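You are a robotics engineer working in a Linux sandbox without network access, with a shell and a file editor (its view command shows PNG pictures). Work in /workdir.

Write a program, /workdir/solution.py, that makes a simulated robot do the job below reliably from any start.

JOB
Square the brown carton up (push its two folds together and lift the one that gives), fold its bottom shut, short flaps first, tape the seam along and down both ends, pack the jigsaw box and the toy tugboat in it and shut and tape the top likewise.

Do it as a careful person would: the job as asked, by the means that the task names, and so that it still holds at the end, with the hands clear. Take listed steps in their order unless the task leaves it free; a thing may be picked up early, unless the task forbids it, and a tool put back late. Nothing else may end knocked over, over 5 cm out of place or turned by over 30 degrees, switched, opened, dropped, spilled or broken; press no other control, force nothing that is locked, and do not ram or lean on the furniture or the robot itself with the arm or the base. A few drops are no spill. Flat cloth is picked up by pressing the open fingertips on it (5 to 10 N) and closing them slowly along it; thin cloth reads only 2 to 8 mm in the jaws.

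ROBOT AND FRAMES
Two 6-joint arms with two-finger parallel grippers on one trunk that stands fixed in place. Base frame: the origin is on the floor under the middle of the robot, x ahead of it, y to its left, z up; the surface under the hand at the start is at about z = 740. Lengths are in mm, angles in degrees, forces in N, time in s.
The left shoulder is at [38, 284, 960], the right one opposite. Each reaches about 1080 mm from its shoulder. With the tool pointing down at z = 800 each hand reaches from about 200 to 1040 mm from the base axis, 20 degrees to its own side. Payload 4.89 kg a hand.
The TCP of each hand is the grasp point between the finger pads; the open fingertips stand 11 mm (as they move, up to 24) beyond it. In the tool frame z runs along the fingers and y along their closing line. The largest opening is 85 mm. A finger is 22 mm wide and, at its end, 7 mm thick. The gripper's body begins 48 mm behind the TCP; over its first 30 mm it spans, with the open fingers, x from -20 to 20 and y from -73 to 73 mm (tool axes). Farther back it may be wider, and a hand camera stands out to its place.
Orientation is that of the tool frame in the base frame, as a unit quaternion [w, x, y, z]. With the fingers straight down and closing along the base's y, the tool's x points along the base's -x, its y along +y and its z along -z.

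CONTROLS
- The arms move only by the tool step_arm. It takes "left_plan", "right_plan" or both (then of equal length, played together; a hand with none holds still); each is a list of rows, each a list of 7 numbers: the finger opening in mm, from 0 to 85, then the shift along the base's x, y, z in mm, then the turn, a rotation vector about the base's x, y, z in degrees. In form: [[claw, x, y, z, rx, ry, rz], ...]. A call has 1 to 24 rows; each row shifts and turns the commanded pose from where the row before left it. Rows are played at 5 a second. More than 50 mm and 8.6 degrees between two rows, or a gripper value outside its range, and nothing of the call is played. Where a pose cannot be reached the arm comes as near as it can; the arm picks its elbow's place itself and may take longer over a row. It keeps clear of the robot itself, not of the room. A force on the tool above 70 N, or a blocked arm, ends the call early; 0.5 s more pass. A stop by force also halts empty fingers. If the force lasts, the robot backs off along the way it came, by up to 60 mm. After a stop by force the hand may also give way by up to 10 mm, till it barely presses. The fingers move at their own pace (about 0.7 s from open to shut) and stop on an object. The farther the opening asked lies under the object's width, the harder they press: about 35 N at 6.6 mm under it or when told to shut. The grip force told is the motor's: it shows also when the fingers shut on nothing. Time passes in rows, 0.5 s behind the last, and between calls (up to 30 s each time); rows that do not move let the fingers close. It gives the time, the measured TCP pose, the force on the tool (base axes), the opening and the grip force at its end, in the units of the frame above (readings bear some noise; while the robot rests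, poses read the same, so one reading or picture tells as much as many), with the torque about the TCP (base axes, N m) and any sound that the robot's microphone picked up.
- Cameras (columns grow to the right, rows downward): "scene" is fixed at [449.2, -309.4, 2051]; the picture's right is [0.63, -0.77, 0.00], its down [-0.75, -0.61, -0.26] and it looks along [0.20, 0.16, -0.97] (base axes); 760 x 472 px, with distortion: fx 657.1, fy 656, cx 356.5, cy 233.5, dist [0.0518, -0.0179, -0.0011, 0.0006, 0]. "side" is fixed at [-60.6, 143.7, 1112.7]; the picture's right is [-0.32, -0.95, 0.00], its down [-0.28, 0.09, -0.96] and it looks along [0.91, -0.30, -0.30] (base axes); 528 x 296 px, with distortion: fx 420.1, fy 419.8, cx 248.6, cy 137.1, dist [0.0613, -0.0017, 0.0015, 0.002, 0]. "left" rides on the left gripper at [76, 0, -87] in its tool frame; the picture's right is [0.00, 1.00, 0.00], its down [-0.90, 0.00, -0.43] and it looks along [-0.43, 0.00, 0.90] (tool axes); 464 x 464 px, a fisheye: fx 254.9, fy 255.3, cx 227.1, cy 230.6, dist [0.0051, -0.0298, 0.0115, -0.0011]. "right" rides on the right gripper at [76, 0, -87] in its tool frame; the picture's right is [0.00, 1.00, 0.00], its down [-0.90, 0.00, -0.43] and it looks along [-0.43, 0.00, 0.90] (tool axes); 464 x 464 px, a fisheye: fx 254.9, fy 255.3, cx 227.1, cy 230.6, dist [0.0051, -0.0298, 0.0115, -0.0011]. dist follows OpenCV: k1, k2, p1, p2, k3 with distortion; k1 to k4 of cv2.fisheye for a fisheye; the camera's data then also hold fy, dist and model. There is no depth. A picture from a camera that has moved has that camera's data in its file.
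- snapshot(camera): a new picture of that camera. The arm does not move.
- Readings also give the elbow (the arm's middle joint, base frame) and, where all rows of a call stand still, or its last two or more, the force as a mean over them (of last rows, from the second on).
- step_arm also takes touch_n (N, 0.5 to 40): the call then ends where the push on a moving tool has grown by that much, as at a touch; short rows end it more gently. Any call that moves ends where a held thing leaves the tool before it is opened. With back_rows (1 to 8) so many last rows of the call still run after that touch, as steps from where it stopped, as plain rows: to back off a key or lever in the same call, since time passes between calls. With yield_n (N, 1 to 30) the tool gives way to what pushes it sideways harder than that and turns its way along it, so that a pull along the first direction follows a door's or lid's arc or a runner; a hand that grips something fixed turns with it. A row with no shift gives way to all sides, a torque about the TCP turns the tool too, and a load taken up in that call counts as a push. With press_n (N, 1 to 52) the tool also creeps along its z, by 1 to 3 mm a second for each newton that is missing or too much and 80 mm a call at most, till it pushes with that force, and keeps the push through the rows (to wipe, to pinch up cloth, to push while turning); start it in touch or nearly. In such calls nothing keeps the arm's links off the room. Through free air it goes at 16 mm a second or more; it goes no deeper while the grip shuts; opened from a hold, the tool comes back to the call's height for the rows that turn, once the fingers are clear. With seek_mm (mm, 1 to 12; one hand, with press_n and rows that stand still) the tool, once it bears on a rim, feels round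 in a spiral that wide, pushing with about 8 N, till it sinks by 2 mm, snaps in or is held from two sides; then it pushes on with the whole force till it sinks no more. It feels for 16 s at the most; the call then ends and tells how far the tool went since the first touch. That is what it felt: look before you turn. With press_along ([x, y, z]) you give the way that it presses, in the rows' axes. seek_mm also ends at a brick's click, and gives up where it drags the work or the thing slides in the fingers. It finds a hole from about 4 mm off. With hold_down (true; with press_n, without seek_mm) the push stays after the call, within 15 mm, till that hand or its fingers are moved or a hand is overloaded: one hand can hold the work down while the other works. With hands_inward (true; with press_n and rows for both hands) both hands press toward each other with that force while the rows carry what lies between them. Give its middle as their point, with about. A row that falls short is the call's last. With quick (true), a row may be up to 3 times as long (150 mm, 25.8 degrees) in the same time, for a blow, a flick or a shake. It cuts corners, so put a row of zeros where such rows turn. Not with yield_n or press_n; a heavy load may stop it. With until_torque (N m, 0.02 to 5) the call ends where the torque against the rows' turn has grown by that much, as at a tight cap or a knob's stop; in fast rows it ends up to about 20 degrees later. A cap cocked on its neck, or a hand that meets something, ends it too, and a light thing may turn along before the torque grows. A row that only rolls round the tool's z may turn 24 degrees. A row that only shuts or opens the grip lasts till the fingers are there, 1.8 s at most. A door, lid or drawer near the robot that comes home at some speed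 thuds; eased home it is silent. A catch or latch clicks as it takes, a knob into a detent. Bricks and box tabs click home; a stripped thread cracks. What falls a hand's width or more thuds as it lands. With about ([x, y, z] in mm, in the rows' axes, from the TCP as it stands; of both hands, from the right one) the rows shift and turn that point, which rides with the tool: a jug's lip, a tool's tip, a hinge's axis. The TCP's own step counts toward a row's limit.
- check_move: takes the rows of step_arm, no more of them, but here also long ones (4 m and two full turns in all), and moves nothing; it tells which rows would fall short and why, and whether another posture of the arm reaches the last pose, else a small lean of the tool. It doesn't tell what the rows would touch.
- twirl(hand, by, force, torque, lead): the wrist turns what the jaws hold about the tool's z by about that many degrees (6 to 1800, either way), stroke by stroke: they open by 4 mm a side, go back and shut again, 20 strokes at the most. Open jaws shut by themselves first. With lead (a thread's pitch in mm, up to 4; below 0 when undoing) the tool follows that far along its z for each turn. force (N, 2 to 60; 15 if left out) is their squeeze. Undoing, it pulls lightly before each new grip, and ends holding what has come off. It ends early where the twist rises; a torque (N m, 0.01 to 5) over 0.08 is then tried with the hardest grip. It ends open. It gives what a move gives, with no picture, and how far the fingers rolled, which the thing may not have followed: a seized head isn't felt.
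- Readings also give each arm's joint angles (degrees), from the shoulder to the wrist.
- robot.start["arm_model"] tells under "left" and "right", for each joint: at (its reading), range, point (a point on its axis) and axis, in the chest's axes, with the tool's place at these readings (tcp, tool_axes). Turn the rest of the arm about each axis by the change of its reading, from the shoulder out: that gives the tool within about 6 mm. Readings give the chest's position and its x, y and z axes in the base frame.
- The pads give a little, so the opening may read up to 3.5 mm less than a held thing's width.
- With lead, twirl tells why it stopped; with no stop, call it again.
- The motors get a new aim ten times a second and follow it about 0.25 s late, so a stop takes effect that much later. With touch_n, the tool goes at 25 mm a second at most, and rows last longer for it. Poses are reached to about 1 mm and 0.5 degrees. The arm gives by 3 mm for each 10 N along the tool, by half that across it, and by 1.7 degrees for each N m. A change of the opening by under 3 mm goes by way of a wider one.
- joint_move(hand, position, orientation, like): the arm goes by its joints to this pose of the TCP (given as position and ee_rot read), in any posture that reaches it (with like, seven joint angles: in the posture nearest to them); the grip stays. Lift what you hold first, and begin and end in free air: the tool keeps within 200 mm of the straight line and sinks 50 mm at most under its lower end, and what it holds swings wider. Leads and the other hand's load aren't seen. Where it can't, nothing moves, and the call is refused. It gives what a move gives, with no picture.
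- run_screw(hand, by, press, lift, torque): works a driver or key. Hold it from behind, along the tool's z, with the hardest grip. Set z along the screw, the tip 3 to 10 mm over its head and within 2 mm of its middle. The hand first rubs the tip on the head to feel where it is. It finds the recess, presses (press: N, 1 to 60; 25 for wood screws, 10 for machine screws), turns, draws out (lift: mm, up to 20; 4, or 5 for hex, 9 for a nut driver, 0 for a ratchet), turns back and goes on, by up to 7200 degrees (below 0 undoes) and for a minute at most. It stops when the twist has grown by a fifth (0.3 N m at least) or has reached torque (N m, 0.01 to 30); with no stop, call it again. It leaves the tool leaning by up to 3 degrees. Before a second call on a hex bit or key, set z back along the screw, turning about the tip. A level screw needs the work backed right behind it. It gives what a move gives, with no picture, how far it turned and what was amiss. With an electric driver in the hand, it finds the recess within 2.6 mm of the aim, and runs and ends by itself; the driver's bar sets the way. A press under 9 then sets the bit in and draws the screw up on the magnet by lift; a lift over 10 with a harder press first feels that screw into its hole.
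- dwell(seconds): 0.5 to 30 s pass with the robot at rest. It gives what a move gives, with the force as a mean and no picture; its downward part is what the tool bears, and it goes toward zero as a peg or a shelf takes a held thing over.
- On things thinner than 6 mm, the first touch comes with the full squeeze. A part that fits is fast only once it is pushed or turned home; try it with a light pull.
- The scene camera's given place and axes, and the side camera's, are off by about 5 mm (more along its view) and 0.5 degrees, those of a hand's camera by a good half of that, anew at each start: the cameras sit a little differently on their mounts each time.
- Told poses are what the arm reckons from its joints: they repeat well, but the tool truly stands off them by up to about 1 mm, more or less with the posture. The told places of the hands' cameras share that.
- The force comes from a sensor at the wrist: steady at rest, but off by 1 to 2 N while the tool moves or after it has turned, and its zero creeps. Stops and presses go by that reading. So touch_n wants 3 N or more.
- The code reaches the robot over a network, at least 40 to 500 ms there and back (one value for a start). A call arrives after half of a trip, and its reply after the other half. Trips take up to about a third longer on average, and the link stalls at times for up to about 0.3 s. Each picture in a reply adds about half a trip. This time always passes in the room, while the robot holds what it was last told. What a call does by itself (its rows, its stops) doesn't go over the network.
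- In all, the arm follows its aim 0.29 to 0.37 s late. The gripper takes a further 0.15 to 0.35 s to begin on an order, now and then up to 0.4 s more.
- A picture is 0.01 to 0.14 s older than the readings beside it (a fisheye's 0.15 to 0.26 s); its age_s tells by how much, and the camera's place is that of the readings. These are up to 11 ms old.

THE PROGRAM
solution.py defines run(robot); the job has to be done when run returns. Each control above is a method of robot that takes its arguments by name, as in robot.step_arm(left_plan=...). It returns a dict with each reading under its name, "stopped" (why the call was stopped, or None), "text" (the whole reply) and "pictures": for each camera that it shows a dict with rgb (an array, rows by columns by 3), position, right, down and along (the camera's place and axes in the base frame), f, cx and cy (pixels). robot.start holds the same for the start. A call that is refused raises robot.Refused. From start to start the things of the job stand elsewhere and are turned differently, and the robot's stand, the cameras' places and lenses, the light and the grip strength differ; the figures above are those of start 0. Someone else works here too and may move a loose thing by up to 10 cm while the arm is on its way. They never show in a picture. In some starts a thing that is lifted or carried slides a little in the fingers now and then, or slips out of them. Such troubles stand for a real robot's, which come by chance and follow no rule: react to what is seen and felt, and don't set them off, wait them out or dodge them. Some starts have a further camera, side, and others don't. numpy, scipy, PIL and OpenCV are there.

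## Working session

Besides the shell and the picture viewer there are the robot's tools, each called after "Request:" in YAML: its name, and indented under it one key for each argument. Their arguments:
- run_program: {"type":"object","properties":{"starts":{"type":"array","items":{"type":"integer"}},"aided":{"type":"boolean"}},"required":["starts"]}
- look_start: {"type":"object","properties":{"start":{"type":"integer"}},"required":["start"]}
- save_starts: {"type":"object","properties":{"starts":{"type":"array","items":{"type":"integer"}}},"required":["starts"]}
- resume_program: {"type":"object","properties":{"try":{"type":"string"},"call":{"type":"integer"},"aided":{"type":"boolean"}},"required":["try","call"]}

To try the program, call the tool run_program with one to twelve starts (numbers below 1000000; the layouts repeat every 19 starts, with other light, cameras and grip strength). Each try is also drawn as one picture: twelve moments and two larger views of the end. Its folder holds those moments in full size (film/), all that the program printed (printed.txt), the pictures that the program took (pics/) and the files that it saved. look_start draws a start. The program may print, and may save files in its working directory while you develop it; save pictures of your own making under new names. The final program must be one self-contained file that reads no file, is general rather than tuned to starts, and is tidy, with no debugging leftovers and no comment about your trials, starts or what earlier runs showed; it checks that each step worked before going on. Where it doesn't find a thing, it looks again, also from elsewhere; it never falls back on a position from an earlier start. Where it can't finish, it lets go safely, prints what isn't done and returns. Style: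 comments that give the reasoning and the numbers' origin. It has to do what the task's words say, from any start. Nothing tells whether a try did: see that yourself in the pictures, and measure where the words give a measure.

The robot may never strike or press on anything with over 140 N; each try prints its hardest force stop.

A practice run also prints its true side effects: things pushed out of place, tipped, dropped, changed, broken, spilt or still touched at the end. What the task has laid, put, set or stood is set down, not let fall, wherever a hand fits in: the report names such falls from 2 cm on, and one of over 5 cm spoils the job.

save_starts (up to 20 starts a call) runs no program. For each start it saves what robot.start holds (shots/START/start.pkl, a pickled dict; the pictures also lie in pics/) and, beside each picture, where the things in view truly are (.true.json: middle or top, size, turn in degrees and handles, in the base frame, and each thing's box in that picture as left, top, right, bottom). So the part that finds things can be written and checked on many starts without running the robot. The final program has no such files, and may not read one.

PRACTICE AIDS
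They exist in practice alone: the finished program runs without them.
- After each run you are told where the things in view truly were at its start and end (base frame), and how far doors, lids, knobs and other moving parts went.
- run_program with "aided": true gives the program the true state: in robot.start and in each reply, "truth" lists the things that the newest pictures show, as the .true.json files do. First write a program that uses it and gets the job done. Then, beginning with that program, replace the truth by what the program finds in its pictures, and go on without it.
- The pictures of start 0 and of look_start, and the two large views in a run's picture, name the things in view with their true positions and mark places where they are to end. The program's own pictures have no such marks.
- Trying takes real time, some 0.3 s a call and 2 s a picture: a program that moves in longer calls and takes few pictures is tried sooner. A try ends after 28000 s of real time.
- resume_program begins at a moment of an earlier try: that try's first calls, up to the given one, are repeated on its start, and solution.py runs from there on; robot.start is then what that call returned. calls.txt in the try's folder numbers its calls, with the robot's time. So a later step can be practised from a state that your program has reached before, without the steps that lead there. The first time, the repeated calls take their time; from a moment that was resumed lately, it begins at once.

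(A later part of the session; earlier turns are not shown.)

```bash
cd /workdir; sed -n 431,860p src/p5_job.py
```

```text
    # ------------------------------------------------------------ folding

    def reach_flaps(self, hinge, long, short_angle):
        """Hover beside a pair of flaps; returns the carton's place and the way to fold them."""
        def fold(box):
            return self.chosen(self.plan.flaps(box, hinge, long), 'fold the flaps')

        shapes = [standing_box(hinge, angle, short_angle) for angle in ((0,) if hinge == BOTTOM_UP else SPREAD)]
        box = self.approach('carton', lambda box: backed(outside_flaps(box, hinge, fold(box)), 65), shapes)
        return box, fold(box)

    def fold_short_flaps(self, hinge, again=False):
        """Push the short flaps far down into the carton and hold them there, so that they stay level."""
        box, way = self.reach_flaps(hinge, False, 85 if again else 0)
        arc = [on_flaps(box, hinge, way, angle) for angle in np.linspace(0, OVERFOLD, 12)]
        self.descend(shifted(arc[4], UP * 70) if again else outside_flaps(box, hinge, way), 'a flap', 12)
        if self.arms.move(*arc[4 * again:9], stride=12, touch=32):
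            raise Failed("the short flaps don't go down")
        # A toy that lies high may stop them early; holding them twice as long makes up for it in part.
        for _ in range(1 + self.arms.move(*arc[9:], stride=12, touch=25)):
            self.arms.wait(28)
        self.arms.move(*arc[9:4:-1], backed(arc[5], 100), stride=25)
        self.note('carton', box, standing_box(hinge, 0 if hinge == BOTTOM_UP else -24, 90))

    def fold_long_flaps(self, hinge):
        for _ in range(3):
            box, way = self.reach_flaps(hinge, True, 90)
            outside = outside_flaps(box, hinge, way)
            arc = [on_flaps(box, hinge, way, angle) for angle in (-30, -15, 0, 15, 30, 45, 60, 75, 86)]
            self.descend(outside, 'a flap', 8)
            if not self.arms.move(*arc[hinge == BOTTOM_UP:], stride=12, touch=20):
                break
            # They have jammed on the edge of a short flap that has risen again.
            self.arms.move(outside, backed(outside, 65), stride=20)
            self.fold_short_flaps(hinge, again=True)
        else:
            raise Failed('the long flaps jam on the short ones')
        self.arms.move(shifted(on_flaps(box, hinge, way, 90), UP * -4), stride=4)
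        self.arms.wait(20)
        self.arms.move(*arc[:4:-1], backed(arc[5], 50), stride=20)
        self.note('carton', box, standing_box(hinge, 50, 90))

    # ------------------------------------------------------------ taping

    def room_for_gun(self, place):
        """Room to take the gun from place, and to work on the carton while it lies there."""
        margin = self.plan.taking_gun(place)
        if margin > 0 and place != self.places['gun']:
            planner = Planner(self.room.with_thing('gun', place, *GUN_BLOCKS))
            margin = min(margin, 15 + planner.spot_margin(self.places['carton'], -15))
        return margin

    def gun_in_hand(self):
        """Where the right hand's camera sees the middle of the gun's red hub, from where it should be."""
        view, hand = self.arms.view('right'), self.arms.pose('right')
        disc = cuboid(range(-50, 51, 2), range(-50, 51, 2), (0,))
        disc = disc[np.linalg.norm(disc, axis=1) < 50]
        points = hand.p + (GUN_HUB + UP * GUN_MIDDLE + disc - GUN_GRIP.p) @ GUN_GRIP.R @ hand.R.T
        red = np.nan_to_num(view.sample('red', points[None])[0])
        return red @ disc / max(red.sum(), 1) if red.sum() > 300 else np.full(3, np.inf)

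    def bring_gun(self, goal):
        """Pick up the gun and take it to goal, with a new grip if it slides in the fingers on the way."""
        for _ in range(3):
            self.pick_up('gun', 'right', on_gun, GUN_LOAD)
            self.arms.travel({'right': goal})
            # The roller is twice as far from the fingers as the hub, and has to be within 10 mm of the seam.
            if norm(self.gun_in_hand()) < 9:
                return
            self.expect_held('gun', 'right')
            self.put_back('right')
        raise Failed('the gun keeps sliding in the fingers')

    def return_gun(self):
        """If the gun had to be dragged nearer, drag it back."""
        for _ in range(7):
            gun = self.places['gun']
            home = self.homes.get('gun', gun)
            if gun.distance(home) < 25 and abs(wrap(gun.yaw - home.yaw)) < 14:
                return
            self.drag('gun', home._replace(yaw=gun.yaw + wrap(home.yaw - gun.yaw)))
        raise Failed("the gun doesn't get back to its place")

    def hold_down(self, aim, force):
        """Press the left hand down with this force on the shut flaps, where aim has it just touching."""
        arms = self.arms
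        zero = arms.tare()['left']
        arms.move({'left': aim.plus(UP * 12)}, stride=15)
        depth = force * 0.5     # arm and fingers together give by 0.5 to 0.6 mm for each newton
        for _ in range(3):
            arms.move({'left': aim.plus(UP * -depth)}, stride=5, settle=2)
            missing = force - (arms.force('left') - zero)[2]
            if abs(missing) < 0.2 * force:
                break
            depth += np.clip(missing * 0.55, -6, 6)
        self.holding_down = True
        if abs(missing) > 0.5 * force or abs(depth - 0.57 * force) > 8:
            raise Failed("the flaps don't lie flat under the hand")

    def tape(self, hinge):
        """Hold the long flaps shut with the left hand and draw the gun along the seam with the right."""
        arms = self.arms
        self.fetch('gun', self.room_for_gun)
        arms.park('right')
        box = self.approach('carton', lambda box: {'left': across_seam(box, hinge).plus(UP * HOVER)},
                            [standing_box(hinge, long, 90) for long in range(30, 91, 12)])
        swing = self.chosen(self.plan.taping(box, hinge), 'tape the seam')
        self.hold_down(across_seam(box, hinge), 23)
        self.note('carton', box, standing_box(hinge))
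        self.bring_gun(rolling(box, hinge, END + 18, 35, 8))
        arms.move({'right': rolling(box, hinge, END + 18, -TAIL, 5)}, stride=25)
        roller = Roller(arms, box, hinge)
        roller.up_far_end()
        roller.along_top(HAND_OVER)
        # The tape holds the flaps shut now, so the left hand can get out of the gun's way.
        side = beside_seam(box, hinge, swing)
        lifted = across_seam(box, hinge).plus(UP * 25)
        arms.move({'left': lifted}, stride=10)
        arms.move({'left': lifted.plus(box.v * 130)})
        arms.travel({'left': side.plus(UP * 30)}, ignore=('carton',), settle=0)
        self.hold_down(side, 24)
        roller.along_top(-LONG_FLAP_HALF)
        roller.down_near_end()
        arms.move({'right': rolling(box, hinge, -END - 45, 40, 30), 'left': side.plus(UP * 60)}, stride=25)
        self.holding_down = False
        self.put_back('right')
        if not self.check('gun', ['right']):
            self.find('gun')
        self.check_tape(hinge)

    def check_tape(self, hinge):
        """Look at each end of the carton from outside: tape has to show down it and along the seam.

        It is orange, or white with glare, so it is known by being unlike the card to either side.
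        """
        box = self.places['carton']
        for end in (1, -1):
            parts = {'along the seam': box.points(cuboid(end * np.linspace(0, 98, 15), (0,), (hinge + 4 - TABLE,))),
                     'down an end': box.points(cuboid((end * (HALF_LONG + 2),), (0,), hinge - TABLE - np.arange(12, 33, 2)))}
            for hand in HANDS[::-end]:
                self.arms.park(OTHER[hand])
                if self.look_at(hand, box.at(end * 90, 0, hinge), 230, side=end * box.u, slants=(40, 30)):
                    view = self.arms.view(hand)
                    for part, line in parts.items():
                        unlike = np.array([view.difference(line + box.v * v, line + box.v * v * 5) for v in both(9)])
                        if (unlike < 0.14).mean() > 0.45:     # tape differs by 0.3 or more, bare card by 0.1
                            raise Failed(f'there is no tape {part}')
                    break

    # ------------------------------------------------------------ turning over

    def tip_on_side(self):
        """The carton is turned over by two quarter turns, clamped between the hands' fingertips."""
        clamp = self.turning = self.chosen(self.plan.turning_over(self.places['carton']), 'turn the carton over')
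        start, side, _, _ = tipping_heights(clamp)
        self.tip(clamp, start, side, [standing_box(BOTTOM_UP)], on_its_side(clamp))

    def tip_upright(self):
        _, side, end, _ = tipping_heights(self.turning)
        self.tip(self.turning, side, end, [on_its_side(self.turning)], standing_box(UPRIGHT, 0, 0))

    def tip(self, clamp, start, end, before, after):
        """A quarter turn that takes the walls' middle from height start to end; before and after are shapes."""
        arms, high = self.arms, tipping_heights(clamp)[3]
        if self.again:      # it may have been put down on either face
            self.measure('carton', before + [after])
            if self.shapes['carton'] is after:
                return
        box = self.approach('carton', lambda box: clamping(box, box.at(z=start + 130), clamp, clamp.first, 35), before)

        def held(z, pitch, extra):
            return clamping(box, box.at(z=z), clamp, pitch, extra)

        self.descend(held(start, clamp.first, 35), 'the carton', 12)
        arms.move(held(start, clamp.first, 9), stride=12)
        zero, extra = arms.tare(), -10 * GIVE
        across = unit(arms.aims['left'].p - arms.aims['right'].p)
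        for _ in range(3):
            arms.move(held(start, clamp.first, extra), stride=3, settle=2)
            force = (arms.force('left') - zero['left'] - arms.force('right') + zero['right']) @ across / 2
            if 8 < force < 15:
                break
            extra -= np.clip((11 - force) * GIVE, -3, 3)
        else:
            raise Failed("the carton isn't between the hands")
        self.clamped = True
        arms.move(held(high, clamp.first, extra), stride=15)
        arms.move(*[held(high, pitch, extra) for pitch in np.linspace(clamp.first, clamp.last, 16)[1:]])
        self.set_down(held(end + 9, clamp.last, extra), 18, 'carton')
        arms.move(held(end + 2, clamp.last, 8), stride=5)
        self.clamped = False
        arms.move(held(end + 2, clamp.last, 35), held(end + 60, clamp.last, 50))
        self.note('carton', box, after)

    # ------------------------------------------------------------ packing

    def spread_flaps(self):
        """Bend the long top flaps outward: upright, they leave no room for a hand with its camera."""
        def inside(box):
            way = self.chosen(self.plan.flaps(box, UPRIGHT, True), 'spread the flaps')
            upright = on_flaps(box, UPRIGHT, way, 0, outward=True)
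            return way, {hand: aim.plus(unit((box.at() - aim.p) * [1, 1, 0]) * 26) for hand, aim in upright.items()}

        self.measure('carton')
        box = self.approach('carton', lambda box: shifted(inside(box)[1], UP * 110))
        way, start = inside(box)
        self.arms.move(shifted(start, UP * 45))
        self.descend(start, 'a flap', 8)
        # They spring back by half.
        arc = [on_flaps(box, UPRIGHT, way, angle, outward=True) for angle in (-10, -25, -40, -54)]
        self.arms.move(*arc, stride=10)
        self.arms.move(*arc[-2::-1], start, shifted(start, UP * 70), stride=20)
        self.note('carton', box, standing_box(UPRIGHT, -24, 0))

    def in_carton(self, name, hand):
        """Whether a hand that is over the carton sees a toy's colour in it, on a third of the boat's area."""
        floor = self.places['carton'].points(cuboid(range(-100, 101, 5), range(-70, 71, 5), (35,)))
        return np.nansum(self.arms.view(hand).sample(self.shapes[name].colour, floor[None])) * 25 > 1200

    def pack(self, name):
        arms, shapes = self.arms, [standing_box(UPRIGHT, long, 0) for long in SPREAD]
        if self.again:      # a toy that has slipped from the fingers may have fallen into the carton
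            middle = self.measure('carton', shapes).at()
            if any(self.look_at(hand, middle, 330) and self.in_carton(name, hand) for hand in HANDS):
                self.room.remove(name)
                return
        ways = {hand: self.plan.packing(name, self.places['carton'], hand) for hand in HANDS}
        hands = [hand for hand in HANDS if ways[hand][0] > 10] or [max(HANDS, key=lambda hand: ways[hand][0])]
        self.fetch(name, lambda place: self.plan.taking_toy(name, place, hands)[0])
        hand, flip = self.plan.taking_toy(name, self.places[name], hands)[1]
        self.pick_up(name, hand, lambda place: on_toy(name, place, flip), TOY_LOAD)
        flip = self.chosen(ways[hand], f'pack the {name}')
        box = self.approach('carton', lambda box: into_box(name, box, hand, flip)[0], shapes)
        over, inside = into_box(name, box, hand, flip)
        self.expect_held(name, hand)
        arms.move(over)
        # A toy that has slid down or turned in the fingers meets the floor up to 70 mm early, and is
        # then pressed level. The walls' rim would be met 100 mm early.
        if not arms.move(shifted(inside, UP * 12), stride=10, touch=6):
            self.set_down(shifted(inside, UP * 12), 26, name)
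        elif arms.aims[hand].p[2] < inside[hand].p[2] + 80:
            arms.move(inside, stride=4, touch=10)
        else:
            raise Failed(f"the {name} doesn't go into the carton")
        arms.loads.pop(hand, None)
        del self.taken[hand]
        loose = arms.pose(hand).gap + 13
        arms.set_gap(loose, hand)
        arms.move({hand: over[hand].opened(loose)}, stride=25, settle=1)
        if not self.in_carton(name, hand):
            raise Failed(f"the {name} doesn't show in the carton")

    # ------------------------------------------------------------ the whole

    def let_go(self):
        """After a failure: put down whatever is held, and take the hands up and away."""
        arms = self.arms
        arms.give_up_aims()
        for hand in [hand for hand in self.taken if arms.pose(hand).gap < 10]:
            name, _ = self.taken.pop(hand)
            print(f'The {name} has slipped from the fingers.')
            del arms.loads[hand]
            self.homes.setdefault(name, self.places[name])
            self.note(name, self.places[name])
            self.measured.discard(name)
        if self.clamped or set(arms.loads) - set(self.taken):       # the carton
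            arms.loads = {}
            drop = np.clip(min(arms.aims[hand].p[2] for hand in HANDS) - TABLE - 25, 0, 80)
            arms.nudge({hand: UP * -drop for hand in HANDS}, stride=5, touch=4)
            if self.clamped:
                across = unit((arms.aims['left'].p - arms.aims['right'].p) * [1, 1, 0])
                arms.nudge({'left': across * 25, 'right': across * -25}, stride=5)
        self.clamped = self.holding_down = False
        self.measured.discard('carton')
        steps = [{}, {}]
        for hand, aim in arms.aims.items():
            if hand not in self.taken:
                steps[0][hand] = aim.opened(aim.gap or min(85, arms.pose(hand).gap + 20))
                steps[1][hand] = steps[0][hand].back(np.clip(TABLE + 300 - aim.p[2], 0, 90))
            elif self.taken[hand][0] == 'gun':      # away from the carton first, which parts the tape
                roller = aim.p + aim.R @ ((GUN_ROLLER - GUN_GRIP.p) @ GUN_GRIP.R)
                steps[0][hand] = aim.plus(40 * unit(roller - self.places['carton'].at(z=TABLE + 60)))
                steps[1][hand] = steps[0][hand].plus(UP * 40)
            elif self.room.gap(aim.p[None], ignore=set(self.room.blocks) - {'carton'}) < 40:
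                steps[1][hand] = aim.plus(UP * max(0, TABLE + 290 - aim.p[2]))
        for step in filter(None, steps):
            arms.move(step, stride=15)
        for hand in list(self.taken):
            self.put_back(hand)
        arms.park(*HANDS)

    def attempt(self, name, step):
        """Do a step, starting it anew if it fails. False if it can't be done."""
        for tried in range(TRIES):
            self.again = tried > 0
            try:
                step()
                return True
            except Failed as failure:
                print(f'Trouble while trying to {name}: {failure}.')
            for _ in range(2):
                try:
                    self.let_go()
                    break
                except Failed as failure:
                    print(f'Trouble while letting go: {failure}.')
        return False

    def work(self):
        steps = self.steps()
        for done, (name, step) in enumerate(steps):
            if not self.attempt(name, step):
                print('Not done: ' + '; '.join(name for name, _ in steps[done:]) + '.')
                return
        print('The carton is packed and taped.')

    def steps(self):
        return [('find the things', self.survey),
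                ('square the carton up', self.square),
                ('stand it bottom up', self.stand_up),
                ('set it straight', self.set_straight),
                ('fold the short bottom flaps', lambda: self.fold_short_flaps(BOTTOM_UP)),
                ('fold the long bottom flaps', lambda: self.fold_long_flaps(BOTTOM_UP)),
                ('tape the bottom', lambda: self.tape(BOTTOM_UP)),
                ('tip the carton on its side', self.tip_on_side),
                ('tip it upright', self.tip_upright),
                ('spread its top flaps', self.spread_flaps),
                ('pack the jigsaw box', lambda: self.pack('jigsaw box')),
                ('pack the toy tugboat', lambda: self.pack('toy tugboat')),
                ('fold the short top flaps', lambda: self.fold_short_flaps(UPRIGHT)),
                ('fold the long top flaps', lambda: self.fold_long_flaps(UPRIGHT)),
                ('tape the top', lambda: self.tape(UPRIGHT)),
                ('put the tape gun back', self.return_gun),
                ('take the hands away', lambda: self.arms.park(*HANDS))]


class Roller:
    """One pass of the gun's roller: up the far end, along the seam, down the near end.

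    Tape sticks where the roller presses with 3 N or more, and parts when the roller goes more than
    30 mm without pressing. Over 9 N sideways twists the gun in the fingers. The roller's true place
    is known only to a few mm, so each surface is found by feel and the force is trimmed on the way.
    """
    FAR_FORCE, TOP_FORCE, NEAR_FORCE = 5.5, 7.5, 7.0    # the far end is pressed squarely across the gun
    GIVE_ALONG, GIVE_ACROSS = 0.35, 1.9     # mm for each newton, along and across the gun

    def __init__(self, arms, box, hinge):
        self.arms, self.box, self.hinge = arms, box, hinge
        self.zero = arms.tare()['right']
        self.error = np.array([0, BOARD])   # along the seam and upward: where the surfaces are felt to be
        self.u = END

    def give(self, push, pitch):
        """How far the roller is pushed away by a force (along the seam, upward)."""
        along = np.array([sind(pitch), -cosd(pitch)])
        return self.GIVE_ACROSS * push + (self.GIVE_ALONG - self.GIVE_ACROSS) * along * (along @ push)

    def go(self, *stops, stride=5.0):
        """Each stop is (u, height, pitch, force on the roller along the seam, the same upward)."""
        steps = []
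        for u, height, pitch, *push in stops:
            u, height = np.array([u, height]) + self.error - self.give(np.array(push, float), pitch)
            steps.append({'right': rolling(self.box, self.hinge, u, height, pitch)})
        self.arms.move(*steps, stride=stride, settle=2)
        felt = self.arms.force('right') - self.zero
        return np.array([felt @ self.box.u, felt[2]])

    def press(self, *stops, tries=2, stride=5.0):
        """Go through the stops, then trim until the last one's force is met. False if it isn't."""
        pitch, push = stops[-1][2], np.array(stops[-1][3:], float)
        normal = unit(push)
        for _ in range(tries):
            missing = norm(push) - self.go(*stops, stride=stride) @ normal
            # Friction makes the gun seem stiffer for small steps, so take only 0.7 of each.
            self.error -= normal * np.clip(0.7 * missing * (self.give(normal, pitch) @ normal), -5, 5) * (abs(missing) > 0.7)
            if abs(missing) < 1.6:
                return True
            stops = stops[-1:]
        return False

    def up_far_end(self):
        wall, top = self.FAR_FORCE, self.TOP_FORCE
        if not self.press((END, -TAIL, 5, wall / 2, 0), tries=5, stride=3):
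            raise Failed("the roller doesn't meet the carton's end")
        self.press((END, -TAIL, 5, wall, 0))
        self.press((END, -20, 7, wall, 0))
        # The long flaps' ends make a small step: take it lightly, with the gun trailing.
        self.go((END, -4, 10, wall, 0), (END - 2, 4, 14, 3.5, 1.5), (END - 7, 11, 21, 1.5, 1),
                (HALF_LONG, ROLLER_RADIUS + 2, 28, 0, 0), (102, ROLLER_RADIUS + 2, 30, 0, 0), stride=3)
        self.u = 102
        if not self.press((self.u, ROLLER_RADIUS, 30, 0, top), tries=5, stride=2):
            raise Failed("the roller doesn't meet the flaps")

    def along_top(self, end):
        for self.u in np.linspace(self.u, end, int((self.u - end) / 45) + 2)[1:]:
            if not self.press((self.u, ROLLER_RADIUS, 30 if self.u > -90 else 35, 0, self.TOP_FORCE), tries=4):
                raise Failed('the roller has lost the seam')

    def down_near_end(self):
        wall = self.NEAR_FORCE
        corner = [(-HALF_LONG - 2, 9, 38, 0, 4), (-END + 3, 5, 43, 0, 1), (-END - 8, -3, 47, 0, 0)]
        self.error[0] = min(self.error[0], self.error[0] / 2)
        for _ in range(4):      # pressed down, the gun bends back over the carton, and may stay on top of it
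            felt = self.go(*corner, stride=3)
            if felt[1] < 5:
                break
            corner = corner[-1:]
            self.error[0] -= 4
        # The roller is just clear of the wall. As the gun has turned, the sensor's zero has shifted by up to 2.5 N.
        self.zero += self.box.u * np.clip(felt[0], -3, 3)
        if not self.press((-END - 3, -11, 48, 0, 0), (-END, -13, 48, -wall, 0), tries=7, stride=3):
            raise Failed("the roller doesn't meet the carton's near end")
        self.press((-END, -30, 50, -wall, 0), tries=3)
        self.press((-END, -TAIL - 5, 50, -wall, 0))
        # Drawn away from the wall, the tape parts at the blade.
        self.go((-END - 2, -TAIL - 5, 50, 0, 0), (-END - 50, -TAIL - 5, 41, 0, 0))


def run(robot):
    Job(robot).work()
```

```bash
cd /workdir; cat src/p3_poses.py
```

```text
# ---------------------------------------------------------------- the hands' poses for each step
# A step is {hand: Aim}. These functions only describe poses, so that the planner can test the very
# poses that are run later.

GIVE = 0.35         # mm by which a fingertip yields sideways for each newton
SQUEEZE_GAP = 60    # two fingertips this far apart keep a fold or a wall from turning
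FOLD_GAP = 25
# Heights of the long flaps' hinges: the carton stands first on its open top flaps, then on its bottom.
BOTTOM_UP, UPRIGHT = TABLE + 187, TABLE + 113
HOVER = 120.0               # from this high over its work a hand's camera sees all of it


def leaning(out, lean):
    """Fingers down, with the back of the hand and its camera leaning toward out."""
    return frame(-UP * cosd(lean) - out * sind(lean), out)


def touching(point, R, gap, edge=-1):
    """The pose that puts an edge of the fingertips (-1: the one away from the camera) at point."""
    return Aim(point - R @ [edge * FINGER_HALF_WIDTH, 0, tip_reach(gap)], R, gap)


def mirrored(left_side, make):
    """Both hands doing the same from opposite sides, so that the light carton isn't pushed away."""
    return {'left': make(left_side), 'right': make(-left_side)}


def shifted(step, shift):
    return {hand: aim.plus(shift) for hand, aim in step.items()}


# Squaring. Seen from its open end the carton is a four-bar loop: front is the place of its front
# wall, opening the angle between that wall and the left one, tilt the right wall's slope.

def fold_span(opening):
    return np.sqrt(LONG_HINGES ** 2 + SHORT_HINGES ** 2 + 2 * LONG_HINGES * SHORT_HINGES * cosd(opening))


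def level_tilt(opening):
    """The tilt that keeps the two folds about level, with the carton on one edge like a diamond."""
    level = np.degrees(np.arctan2(LONG_HINGES * sind(opening), SHORT_HINGES + LONG_HINGES * cosd(opening)))
    return level - max(0, opening - 90) / 5


def on_folds(front, opening, tilt, force=None, leans=(9, 18)):
    """Fingertips against the two folds, pressing with force.

    By default that is what the creases need to give (0.65 N m), but 36 N at most while they lie in line.
    """
    if force is None:
        lever = LONG_HINGES * SHORT_HINGES * sind(opening) / fold_span(opening) - BOARD
        force = min(36, 650 / max(lever, 1))
    hinge, u = front.at(LONG_HINGES / 2, 0, TABLE + BOARD), front.u
    left = hinge + LONG_HINGES * (sind(opening - tilt) * UP - cosd(opening - tilt) * u)
    right = hinge + SHORT_HINGES * (sind(tilt) * UP + cosd(tilt) * u)
    press = unit(right - left) * force * GIVE
    # The more leaning right hand is also pushed up by the load, by a quarter as much.
    return {'left': touching(left + press, leaning(-u, leans[0]), SQUEEZE_GAP),
            'right': touching(right - press - UP * force * GIVE / 4, leaning(u, leans[1]), SQUEEZE_GAP)}


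def beside_folds(front, away, height):
    flat = on_folds(front, 2, 0, 0, (9, 12))
    return {'left': flat['left'].plus(UP * (height - 8) - front.u * away),
            'right': flat['right'].plus(UP * height + front.u * away)}


OVERBEND = 126      # the creases spring back by 60 degrees, less when held; they stop dead at 135
LANDED = 80         # about where they come to rest after that


def landing(front):
    """From the diamond, roll the carton onto its front wall while the creases still push back."""
    steps = [on_folds(front, a, level_tilt(a), 2) for a in (114, 104)]
    return steps + [on_folds(front, a, tilt, 2, (lean, 18))
                    for a, tilt, lean in ((97, 66, 11), (93, 72, 13), (89, 78, 15), (85, 84, 17))]


def leaving_folds(front):
    """The right hand follows its fold while the creases relax, then both go up and out."""
    left = landing(front)[-1]['left']
    right = [on_folds(front, a, a, 0)['right'].plus(front.u * (85 - a) * 0.7) for a in (76, 64)]
    return [{'right': right[0]}, {'right': right[1]},
            {'left': left.plus(UP * 5 - front.u * 15), 'right': right[1].plus(front.u * 10)},
            {'left': left.plus(UP * 190 - front.u * 30), 'right': right[1].plus(UP * 60 + front.u * 10)}]


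def front_of(middle, opening):
    """The place of the front wall, from that of the lying carton's middle."""
    return middle.moved(-SHORT_HINGES / 2 * cosd(opening))


def pinching(box, opening, pitch, camera_side, gap):
    """Both hands 22 mm deep on the upright short flaps of the carton that stands bottom up."""
    wall = heading(box.yaw + opening)
    R = frame(-UP * cosd(pitch) - wall * sind(pitch), wall * camera_side)
    return mirrored(-box.u, lambda out: Aim(box.at(z=BOTTOM_UP + FLAP - 22) + out * LONG_HINGES / 2
                                            + cross(wall, UP) * (out @ box.u) * BOARD / 2, R, gap))


# A crease springs back by 60 to 70 degrees, less when it has been held. The short flaps have to stay
# down within a few degrees of level, or the long ones jam on their edges.
OVERFOLD = 154
Fold = namedtuple('Fold', 'long left_side sways')
SWAYS = [(0, 0), (8, 0), (14, 0), (22, 0), (8, 8), (14, 8), (14, 14), (22, 14), (22, 22)]


def on_flaps(box, hinge, fold, angle, outward=False):
    """Fingertips on two opposite flaps, where these stand at angle (0 is upright, 90 shut).

    The hands lean apart so as not to meet. A sway leans both toward the robot for more reach, but
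    brings the wrists together, so there is one for open flaps and one for shut ones. The fingertips
    stroke down the flaps as they go, which holds the light carton down on the table.
    """
    axis, half, lean = (box.v, HALF_WIDE, 25) if fold.long else (box.u, HALF_LONG, 8)
    middle = box.at(z=hinge if fold.long else hinge - SHORT_HINGE_DROP)
    radius = np.interp(abs(angle), (0, 60, 100, 150), (62, 43, 43, 43) if fold.long else (64, 46, 46, 54))
    sway = np.interp(angle, (-20, 60), fold.sways)

    def make(out):
        R = leaning(out, lean - sway if out[0] > 0 else lean + sway / 4)
        face = (cosd(angle) * out + sind(angle) * UP) * (-1 if outward else 1)
        point = middle + out * half + radius * (cosd(angle) * UP - sind(angle) * out)
        # The edge that touches the flap is to be equally high on both hands, however they lean.
        point += UP * R[2, 0] * FINGER_HALF_WIDTH * max(cosd(angle), 0) * (-1 if outward else 1)
        return touching(point + face * (BOARD / 2 + FINGER_HALF_WIDTH * abs(face @ R[:, 0])), R, FOLD_GAP, 0)
    return mirrored(fold.left_side * axis, make)


def outside_flaps(box, hinge, fold):
    """Where folding begins: the long top flaps have been spread for packing, the others are upright."""
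    return on_flaps(box, hinge, fold, -48 if fold.long and hinge == UPRIGHT else -18)


def backed(step, mm):
    return {hand: aim.back(mm) for hand, aim in step.items()}


def across_seam(box, hinge):
    """The open left hand with a fingertip on each long flap, near the end where the tape finishes."""
    return touching(box.at(-85, 0, hinge + 2), leaning(-box.u, 20), 85, 1)


def beside_seam(box, hinge, swing):
    """The left hand out of the gun's way, but midway along, where it best keeps the carton from tipping."""
    return touching(box.at(0, 58, hinge + 2), leaning(heading(box.yaw + 90 + swing), 30), FOLD_GAP, 1)


# The gun is held by its handle, just behind the roll, with the hand leaning 45 degrees toward the
# handle's end: that reaches farthest, and the hand's camera sees the roller.
GUN_GRIP = Aim(np.array([-50.0, -17.0, 2.0]), frame(np.array([1.0, 0, -1]), np.array([1.0, 0, 0])), 55)
GUN_BALLS = np.array([(*GUN_HUB, 58), (100, -35, 0, 26), (*GUN_ROLLER, 16), (-100, -17, 0, 18), (-138, -17, 0, 18)])
GUN_LOAD = np.column_stack([(GUN_BALLS[:, :3] - GUN_GRIP.p) @ GUN_GRIP.R, GUN_BALLS[:, 3]])
ROLLER_RADIUS = 12.0


def on_gun(gun):
    return gun.pose(GUN_GRIP.plus(UP * GUN_MIDDLE))


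def gun_axes(box, pitch):
    """The gun's axes when it is drawn along -u, its handle leaning that way by pitch."""
    nose = box.u * sind(pitch) - UP * cosd(pitch)
    return np.array([nose, cross(-box.v, nose), -box.v]).T


def holding_gun(box, roller, pitch):
    axes = gun_axes(box, pitch)
    return Aim(roller + axes @ (GUN_GRIP.p - GUN_ROLLER), axes @ GUN_GRIP.R, 0)


def rolling(box, hinge, u, height, pitch):
    """The roller's middle at u along the seam and at height over the shut flaps."""
    return holding_gun(box, box.at(u, 0, hinge + 2 + height), pitch)


END = HALF_LONG + BOARD / 2 + ROLLER_RADIUS     # u of the roller's middle on an end wall
TAIL = 53.0                                     # how far down each end the tape goes
HAND_OVER = 60.0                                # u of the roller when the left hand changes place

Clamp = namedtuple('Clamp', 'long left_side first last')


def clamping(box, middle, clamp, pitch, extra):
    """Fingertips on two opposite walls, extra mm off them, pitched about the line between them."""
    axis, half = (box.v, HALF_WIDE) if clamp.long else (box.u, HALF_LONG)
    axis = axis * clamp.left_side
    down = rot(axis, pitch) @ -UP
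    # Leaning out by 32 degrees keeps the hands' bodies off the walls and the flaps.
    return mirrored(axis, lambda out: touching(middle + out * (half + BOARD / 2 + extra),
                                               frame(down * cosd(32) - out * sind(32), out), SQUEEZE_GAP))


def tipping_heights(clamp):
    """Height of the walls' middle bottom up, on its side and upright, and while it turns."""
    side = HALF_LONG if clamp.long else HALF_WIDE
    return (TABLE + HALF_TUBE, TABLE + side + BOARD / 2, TABLE + HALF_WALL + 1,
            TABLE + np.hypot(side, HALF_TUBE) + 14)


def on_its_side(clamp):
    """The carton with its bottom shut, after the first quarter turn from bottom up."""
    axis = np.array([0, 1.0, 0]) if clamp.long else np.array([1.0, 0, 0])
    turn = rot(axis * clamp.left_side, clamp.last - clamp.first)
    return Shape([part @ turn.T + UP * (tipping_heights(clamp)[1] - TABLE) for part in panels(90, (90, 90))], 'card', 360)


# Each thing as an obstacle; the boat's block leaves room for its cabin when it lies on its side.
BLOCKS = {'carton': FLAT_CARTON.parts, 'gun': GUN_BLOCKS, 'jigsaw box': TOYS['jigsaw box'][0].parts,
          'toy tugboat': [cuboid(both(54), both(23), (0, 46))]}
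FOOTPRINTS = {name: np.vstack([cuboid(*np.linspace(block.min(0), block.max(0), 7).T[:2], (10,)) for block in blocks])
              for name, blocks in BLOCKS.items()}
# The toys lie across the carton, side by side. Their u in it leaves room for a finger between them,
# for the hand's knuckles at the ends, and for the short flaps to swing past.
TOY_PLACES = {'jigsaw box': 25.0, 'toy tugboat': -46.0}
TOY_GRIP_U = {'jigsaw box': 0.0, 'toy tugboat': 6.0}    # at the middle, or where the hull is widest
BOX_FLOOR = 8.0


def toy_grip(flip, tilt=-14.0):
    """Fingertips 6 mm over the table, so that a toy may slide a good way before it is lost.

    flip tells toward which end the camera is. With the camera's side tilted up by 14 degrees, the
    hand has about 10 mm to spare toward either long flap when the toy is on the carton's floor.
    """
    along = heading(0) * flip
    return Aim(UP * (26 + max(0, abs(tilt) - 14) / 8), rot(cross(UP, along), tilt) @ frame(-UP, along), 81)


def on_toy(name, place, flip):
    return place.moved(TOY_GRIP_U[name]).pose(toy_grip(flip))


def into_box(name, box, hand, flip):
    """The toy over the flaps, even if it hangs 50 mm low, and on the carton's floor."""
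    inside = {hand: box.moved(TOY_PLACES[name], 0, 90).pose(toy_grip(flip)).plus(UP * BOX_FLOOR).opened(0)}
    return [shifted(inside, UP * 235), inside]


# Ways to drag a thing over the table: a step in its own frame, and whether the fingers pinch it.
# If not, the fingertips press on its top; rubber grips better than the table does.
Hold = namedtuple('Hold', 'step pinch turns', defaults=[True])


def pressing_on(point, gap, lean, out, edge):
    """Leaning toward out, with the camera on the upper side (edge -1) or on the lower one."""
    return touching(point, frame(-UP * cosd(lean) - out * sind(lean), out * edge), gap, edge)


def either_hand(aims, *kind):
    return [Hold({hand: aim}, *kind) for aim in aims for hand in HANDS]


def presses(point, gap, leans, ahead=0):
    """With one hand, leaning any way, so many mm from the point toward that side.

    Only fingertips that are far apart can turn a thing against the table's friction.
    """
    return either_hand([pressing_on(point + out * ahead, gap, lean, out, edge)
                        for edge in (-1, 1) for lean in leans for out in map(heading, range(0, 360, 10))], False, gap > 60)


TOY_PINCHES = either_hand([toy_grip(flip, tilt) for tilt in (30, -30, 45, 58) for flip in (1, -1)], True)
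# The flat carton rests on its corners, so it takes two hands, far apart, to turn it.
HOLDS = {'carton': [Hold({hand: pressing_on(np.array([u, v, 0]) * side + UP * 10, FOLD_GAP, lean,
                                            heading(toward - 30 * side), edge)
                          for hand, side in zip(HANDS, (1, -1))}, False)
                    for lean, edge in product((15, 30, 45), (-1, 1)) for toward in range(0, 360, 20)
                    for u, v in ((-130, 0), (-110, 90), (-110, -90), (0, 110), (0, -110), (110, 90), (110, -90), (130, 0))],
         'gun': either_hand([Aim(np.array([u, GUN_GRIP.p[1], GUN_MIDDLE + 3]), rot(heading(90), -10) @ GUN_GRIP.R, 55)
                             for u in (-100, -130, -148)], True) + presses(GUN_HUB + UP * GUN_ROLL_TOP, 76, (45, 56), 14),
         'jigsaw box': TOY_PINCHES + presses(UP * 40, 30, (30, 45, 60)),
         'toy tugboat': TOY_PINCHES}


def holding(place, hold):
    return {hand: place.pose(aim) for hand, aim in hold.step.items()}


def dragging(start, goal, hold):
    return [holding(start.toward(goal, k), hold) for k in np.linspace(0, 1, 5)]


def hovering(step):
    """Where the hand's camera sees what the fingers are about to touch."""
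    return {hand: aim.opened(85).back(90).plus(UP * 35) for hand, aim in step.items()}


def looking(target, eye, roll):
    """The pose that has the hand's camera at eye, looking at target, its picture's top toward roll.

    The camera is tipped 25.5 degrees toward the fingers, which fill the picture's bottom third, so
    the target is put 12 degrees above the middle.
    """
    sight = frame(target - eye, roll)
    R = rot(sight[:, 1], 25.5 - 12) @ sight
    return Aim(eye - R @ HAND_CAMERA, R, 85)


# ---------------------------------------------------------------- choosing where and how to work

class Planner:
    """Picks, for each step, the way of doing it that leaves the arms most room."""

    def __init__(self, room):
        self.room = room

    def squaring(self, front):
        steps = [beside_folds(front, 14, HOVER), beside_folds(front, 14, 0)]
        return self.room.margin(steps + [on_folds(front, a, level_tilt(a)) for a in (15, 70, OVERBEND)])

    def taking_gun(self, gun):
        grip = {'right': on_gun(gun)}
        return self.room.margin([hovering(grip), grip, shifted(grip, UP * 80)], ignore=('gun',))

    def taking_toy(self, name, place, hands):
        """(margin, (hand, which way round))"""
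        def steps(way):
            grip = {way[0]: on_toy(name, place, way[1])}
            return [hovering(grip), grip, shifted(grip, UP * 80)]
        return self.room.best(product(hands, (1, -1)), steps, ignore=(name,))

    def packing(self, name, box, hand, **kw):
        """(margin, which way round)"""
        return self.room.best((1, -1), lambda flip: into_box(name, box, hand, flip), ignore=('carton', name), **kw)

    def slides_freely(self, name, start, goal):
        """Whether a thing stays clear of the others on its way, with its middle part on the table."""
        def room(share):
            place = start.toward(goal, share)
            return min(self.room.gap(place.points(FOOTPRINTS[name]), ignore=(name,)) - 12,
                       self.room.inside(place.points(FOOTPRINTS[name] * 0.65)))
        return room(1) > min(0, room(0) + 5) and all(room(k) >= min(0, room(0)) for k in (0.25, 0.5, 0.75))

    def drag(self, name, start, goal):
        """(place, hold) to drag a thing from start to goal, or as far toward it as one hold serves.

        Not every hold can turn a thing, so turns are made first, while more holds reach.
        """
        shares = ((1, 1), (0.6, 1), (0.3, 1), (0, 1), (0.6, 0.6), (0, 0.6), (0.3, 0.3), (1, 0), (0.6, 0), (0.35, 0), (0.2, 0))
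        for share, turn in shares:
            end = start.toward(goal, share)._replace(yaw=start.toward(goal, turn).yaw)
            turning = abs(end.yaw - start.yaw) > 4

            def steps(hold):
                path = dragging(start, end, hold)
                return [hovering(path[0]), path[0], path[2], path[4], hovering(path[4])]
            if (turning or end.distance(start) > 8) and self.slides_freely(name, start, end):
                holds = [hold for hold in HOLDS[name] if hold.turns or not turning]
                hold = self.room.best(holds, steps, enough=15, floor=0, ignore=(name,))[1]
                if hold:
                    return end, hold
        raise Failed(f'there is no way to drag the {name}')

    def nearer(self, name, start, room_at):
        """The least move of a thing that gives room to work on it: room_at(place) tells how much."""
        moves = sorted(product(range(-200, 201, 20), range(-200, 201, 20), (0, -10, 10, -20, 20, -40, 40, -60, 60)),
                       key=lambda move: np.hypot(move[0], move[1]) + 2 * abs(move[2]))
        for wanted, move in product((20, 5), moves):
            goal = start.moved(*move)
            if self.slides_freely(name, start, goal) and room_at(goal) > wanted:
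                return goal
        raise Failed(f"the {name} can't be brought within reach")

    def flaps(self, box, hinge, long, **kw):
        def steps(fold):
            outside = outside_flaps(box, hinge, fold)
            angles = (30, 90) if long else (30, 80, 110, OVERFOLD)
            leaving = backed(on_flaps(box, hinge, fold, 70), 50 if long else 100)
            return [backed(outside, 65), outside, *[on_flaps(box, hinge, fold, angle) for angle in angles], leaving]
        return self.room.best([Fold(long, side, sways) for sways in SWAYS for side in (1, -1)], steps, **kw)

    def taping(self, box, hinge, **kw):
        def steps(swing):
            first, second = across_seam(box, hinge), beside_seam(box, hinge, swing)
            return [{'right': rolling(box, hinge, END + 18, -TAIL, 5)},
                    {'left': first, 'right': rolling(box, hinge, END + 18, 30, 8)},
                    {'right': rolling(box, hinge, HAND_OVER, ROLLER_RADIUS, 30)},
                    {'left': first.plus(UP * 25)}, {'left': second.plus(UP * 30)}, {'left': second},
                    {'right': rolling(box, hinge, -END, 0, 42)},
                    {'right': rolling(box, hinge, -END, -TAIL, 50)}]
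        return self.room.best((0, 30, 55), steps, loads={'right': GUN_LOAD}, **kw)

    def tipping(self, box, clamps, stages, **kw):
        """The clamp to tip the carton with; stages are indices into its tipping_heights."""
        def steps(clamp):
            heights = tipping_heights(clamp)
            poses = [(heights[3], 0, 0)]
            for first, last in zip(stages, stages[1:]):
                poses += [(heights[last] + 60, clamp.last, 50), (heights[last], clamp.last, 35),
                          (heights[first] + 130, clamp.first, 35), (heights[first], clamp.first, 35)]
            return [clamping(box, box.at(z=z), clamp, pitch, extra) for z, pitch, extra in poses]
        return self.room.best(clamps, steps, **kw)

    def standing(self, middle, **kw):
        """From lying to bottom up: the bottom flaps point along -v."""
        return self.tipping(middle, [Clamp(False, -1, -pitch, 90 - pitch) for pitch in (45, 57, 68, 33)], (1, 0), **kw)

    def turning_over(self, box, **kw):
        clamps = [Clamp(long, side, way * first, way * (first - 90))
                  for first in (45, 60, 72, 86) for way in (-1, 1) for long in (True, False) for side in (1, -1)]
        return self.tipping(box, clamps, (0, 1, 2), **kw)

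    def carrying(self, box, spot, **kw):
        def steps(way):
            first, last = pinching(box, 90, *way, 50), pinching(spot, 90, *way, 50)
            return [backed(first, 90), first, shifted(first, UP * 65), shifted(last, UP * 65), last]
        return self.room.best(product((0, -15, 15, -30, 30), (1, -1)), steps, **kw)

    def footing(self, place, half_u, half_v):
        """How far a footprint is from other things, and the points that take load from the table's edges."""
        grid = cuboid(np.linspace(-half_u, half_u, 7), np.linspace(-half_v, half_v, 7), (15,))
        loaded = 0.77 * np.array([(half_u, 0, 0), (-half_u, 0, 0), (0, half_v, 0), (0, -half_v, 0)])
        return min(self.room.gap(place.points(grid), ignore=('carton',)) - 10, self.room.inside(place.points(loaded)) - 8)

    def spot_margin(self, box, floor):
        """The least room over all the work on a carton that stands at box."""
        tests = (lambda **kw: self.taping(box, UPRIGHT, ignore=('carton', *TOYS), **kw),
                 lambda **kw: self.taping(box, BOTTOM_UP, **kw),
                 lambda **kw: self.flaps(box, BOTTOM_UP, False, **kw),
                 lambda **kw: self.flaps(box, BOTTOM_UP, True, **kw),
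                 lambda **kw: self.flaps(box, UPRIGHT, True, **kw),
                 lambda **kw: self.turning_over(box, **kw),
                 lambda **kw: max((self.packing('jigsaw box', box, hand, **kw) for hand in HANDS), key=lambda way: way[0]))
        least = self.footing(box, HALF_LONG + 2, HALF_WIDE + 2)
        for test in tests:
            if least <= floor:
                break
            least = min(least, test(enough=min(least, 30), floor=floor)[0])
        return least

    def work_spots(self, around):
        """Places for the standing carton, roomiest first.

        The seam has to point roughly at the robot: the gun is drawn toward it, from nearly the right
        arm's full reach to where the elbow is folded.
        """
        spots = []
        for fine in (1, 2):     # in a tight place, search again on a finer grid
            for x, y, yaw in product(range(600, 790, 20 // fine), range(-210, 211, 35), range(-40, 21, 10 // fine)):
                box = Place(x, around.y + y, yaw)
                floor = max([0] + [margin - 12 for margin, _ in spots])
                margin = self.spot_margin(box, floor)
                if margin > floor:
                    spots.append((min(margin, 30), box))
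            if any(margin > 12 for margin, _ in spots):
                break
        return sorted(spots, key=lambda spot: (-round(spot[0] / 4), spot[1].distance(around)))

    def landing_for(self, front, spot):
        """(margin, place of the front wall) to lay the opened carton down, on its way to spot."""
        top = (0, None)
        shifts = sorted(product(range(-200, 201, 40), repeat=2), key=lambda d: np.hypot(*d))
        for (dx, dy), yaw in product(shifts, (-62, -75, -90)):
            place = Place(front.x + dx, front.y + dy, yaw)
            middle = place.moved(SHORT_HINGES / 2 * cosd(LANDED))
            margin = self.footing(middle, HALF_LONG + 20, HALF_TUBE)
            if margin > top[0]:
                diamond = on_folds(place, OVERBEND, level_tilt(OVERBEND))
                halfway = on_folds(front.toward(place, 0.5), OVERBEND, level_tilt(OVERBEND))
                steps = [shifted(halfway, UP * 50), shifted(diamond, UP * 50), landing(place)[-1], leaving_folds(place)[-1]]
                margin = min(margin, self.room.margin(steps, floor=top[0]))
            if margin > top[0]:
                margin = min(margin, self.standing(middle, floor=top[0])[0])
            if margin > top[0]:
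                margin = min(margin, self.carrying(middle, spot, floor=top[0])[0])
            if margin > top[0]:
                top = (margin, place)
            if top[0] >= 22:
                break
        return top
```

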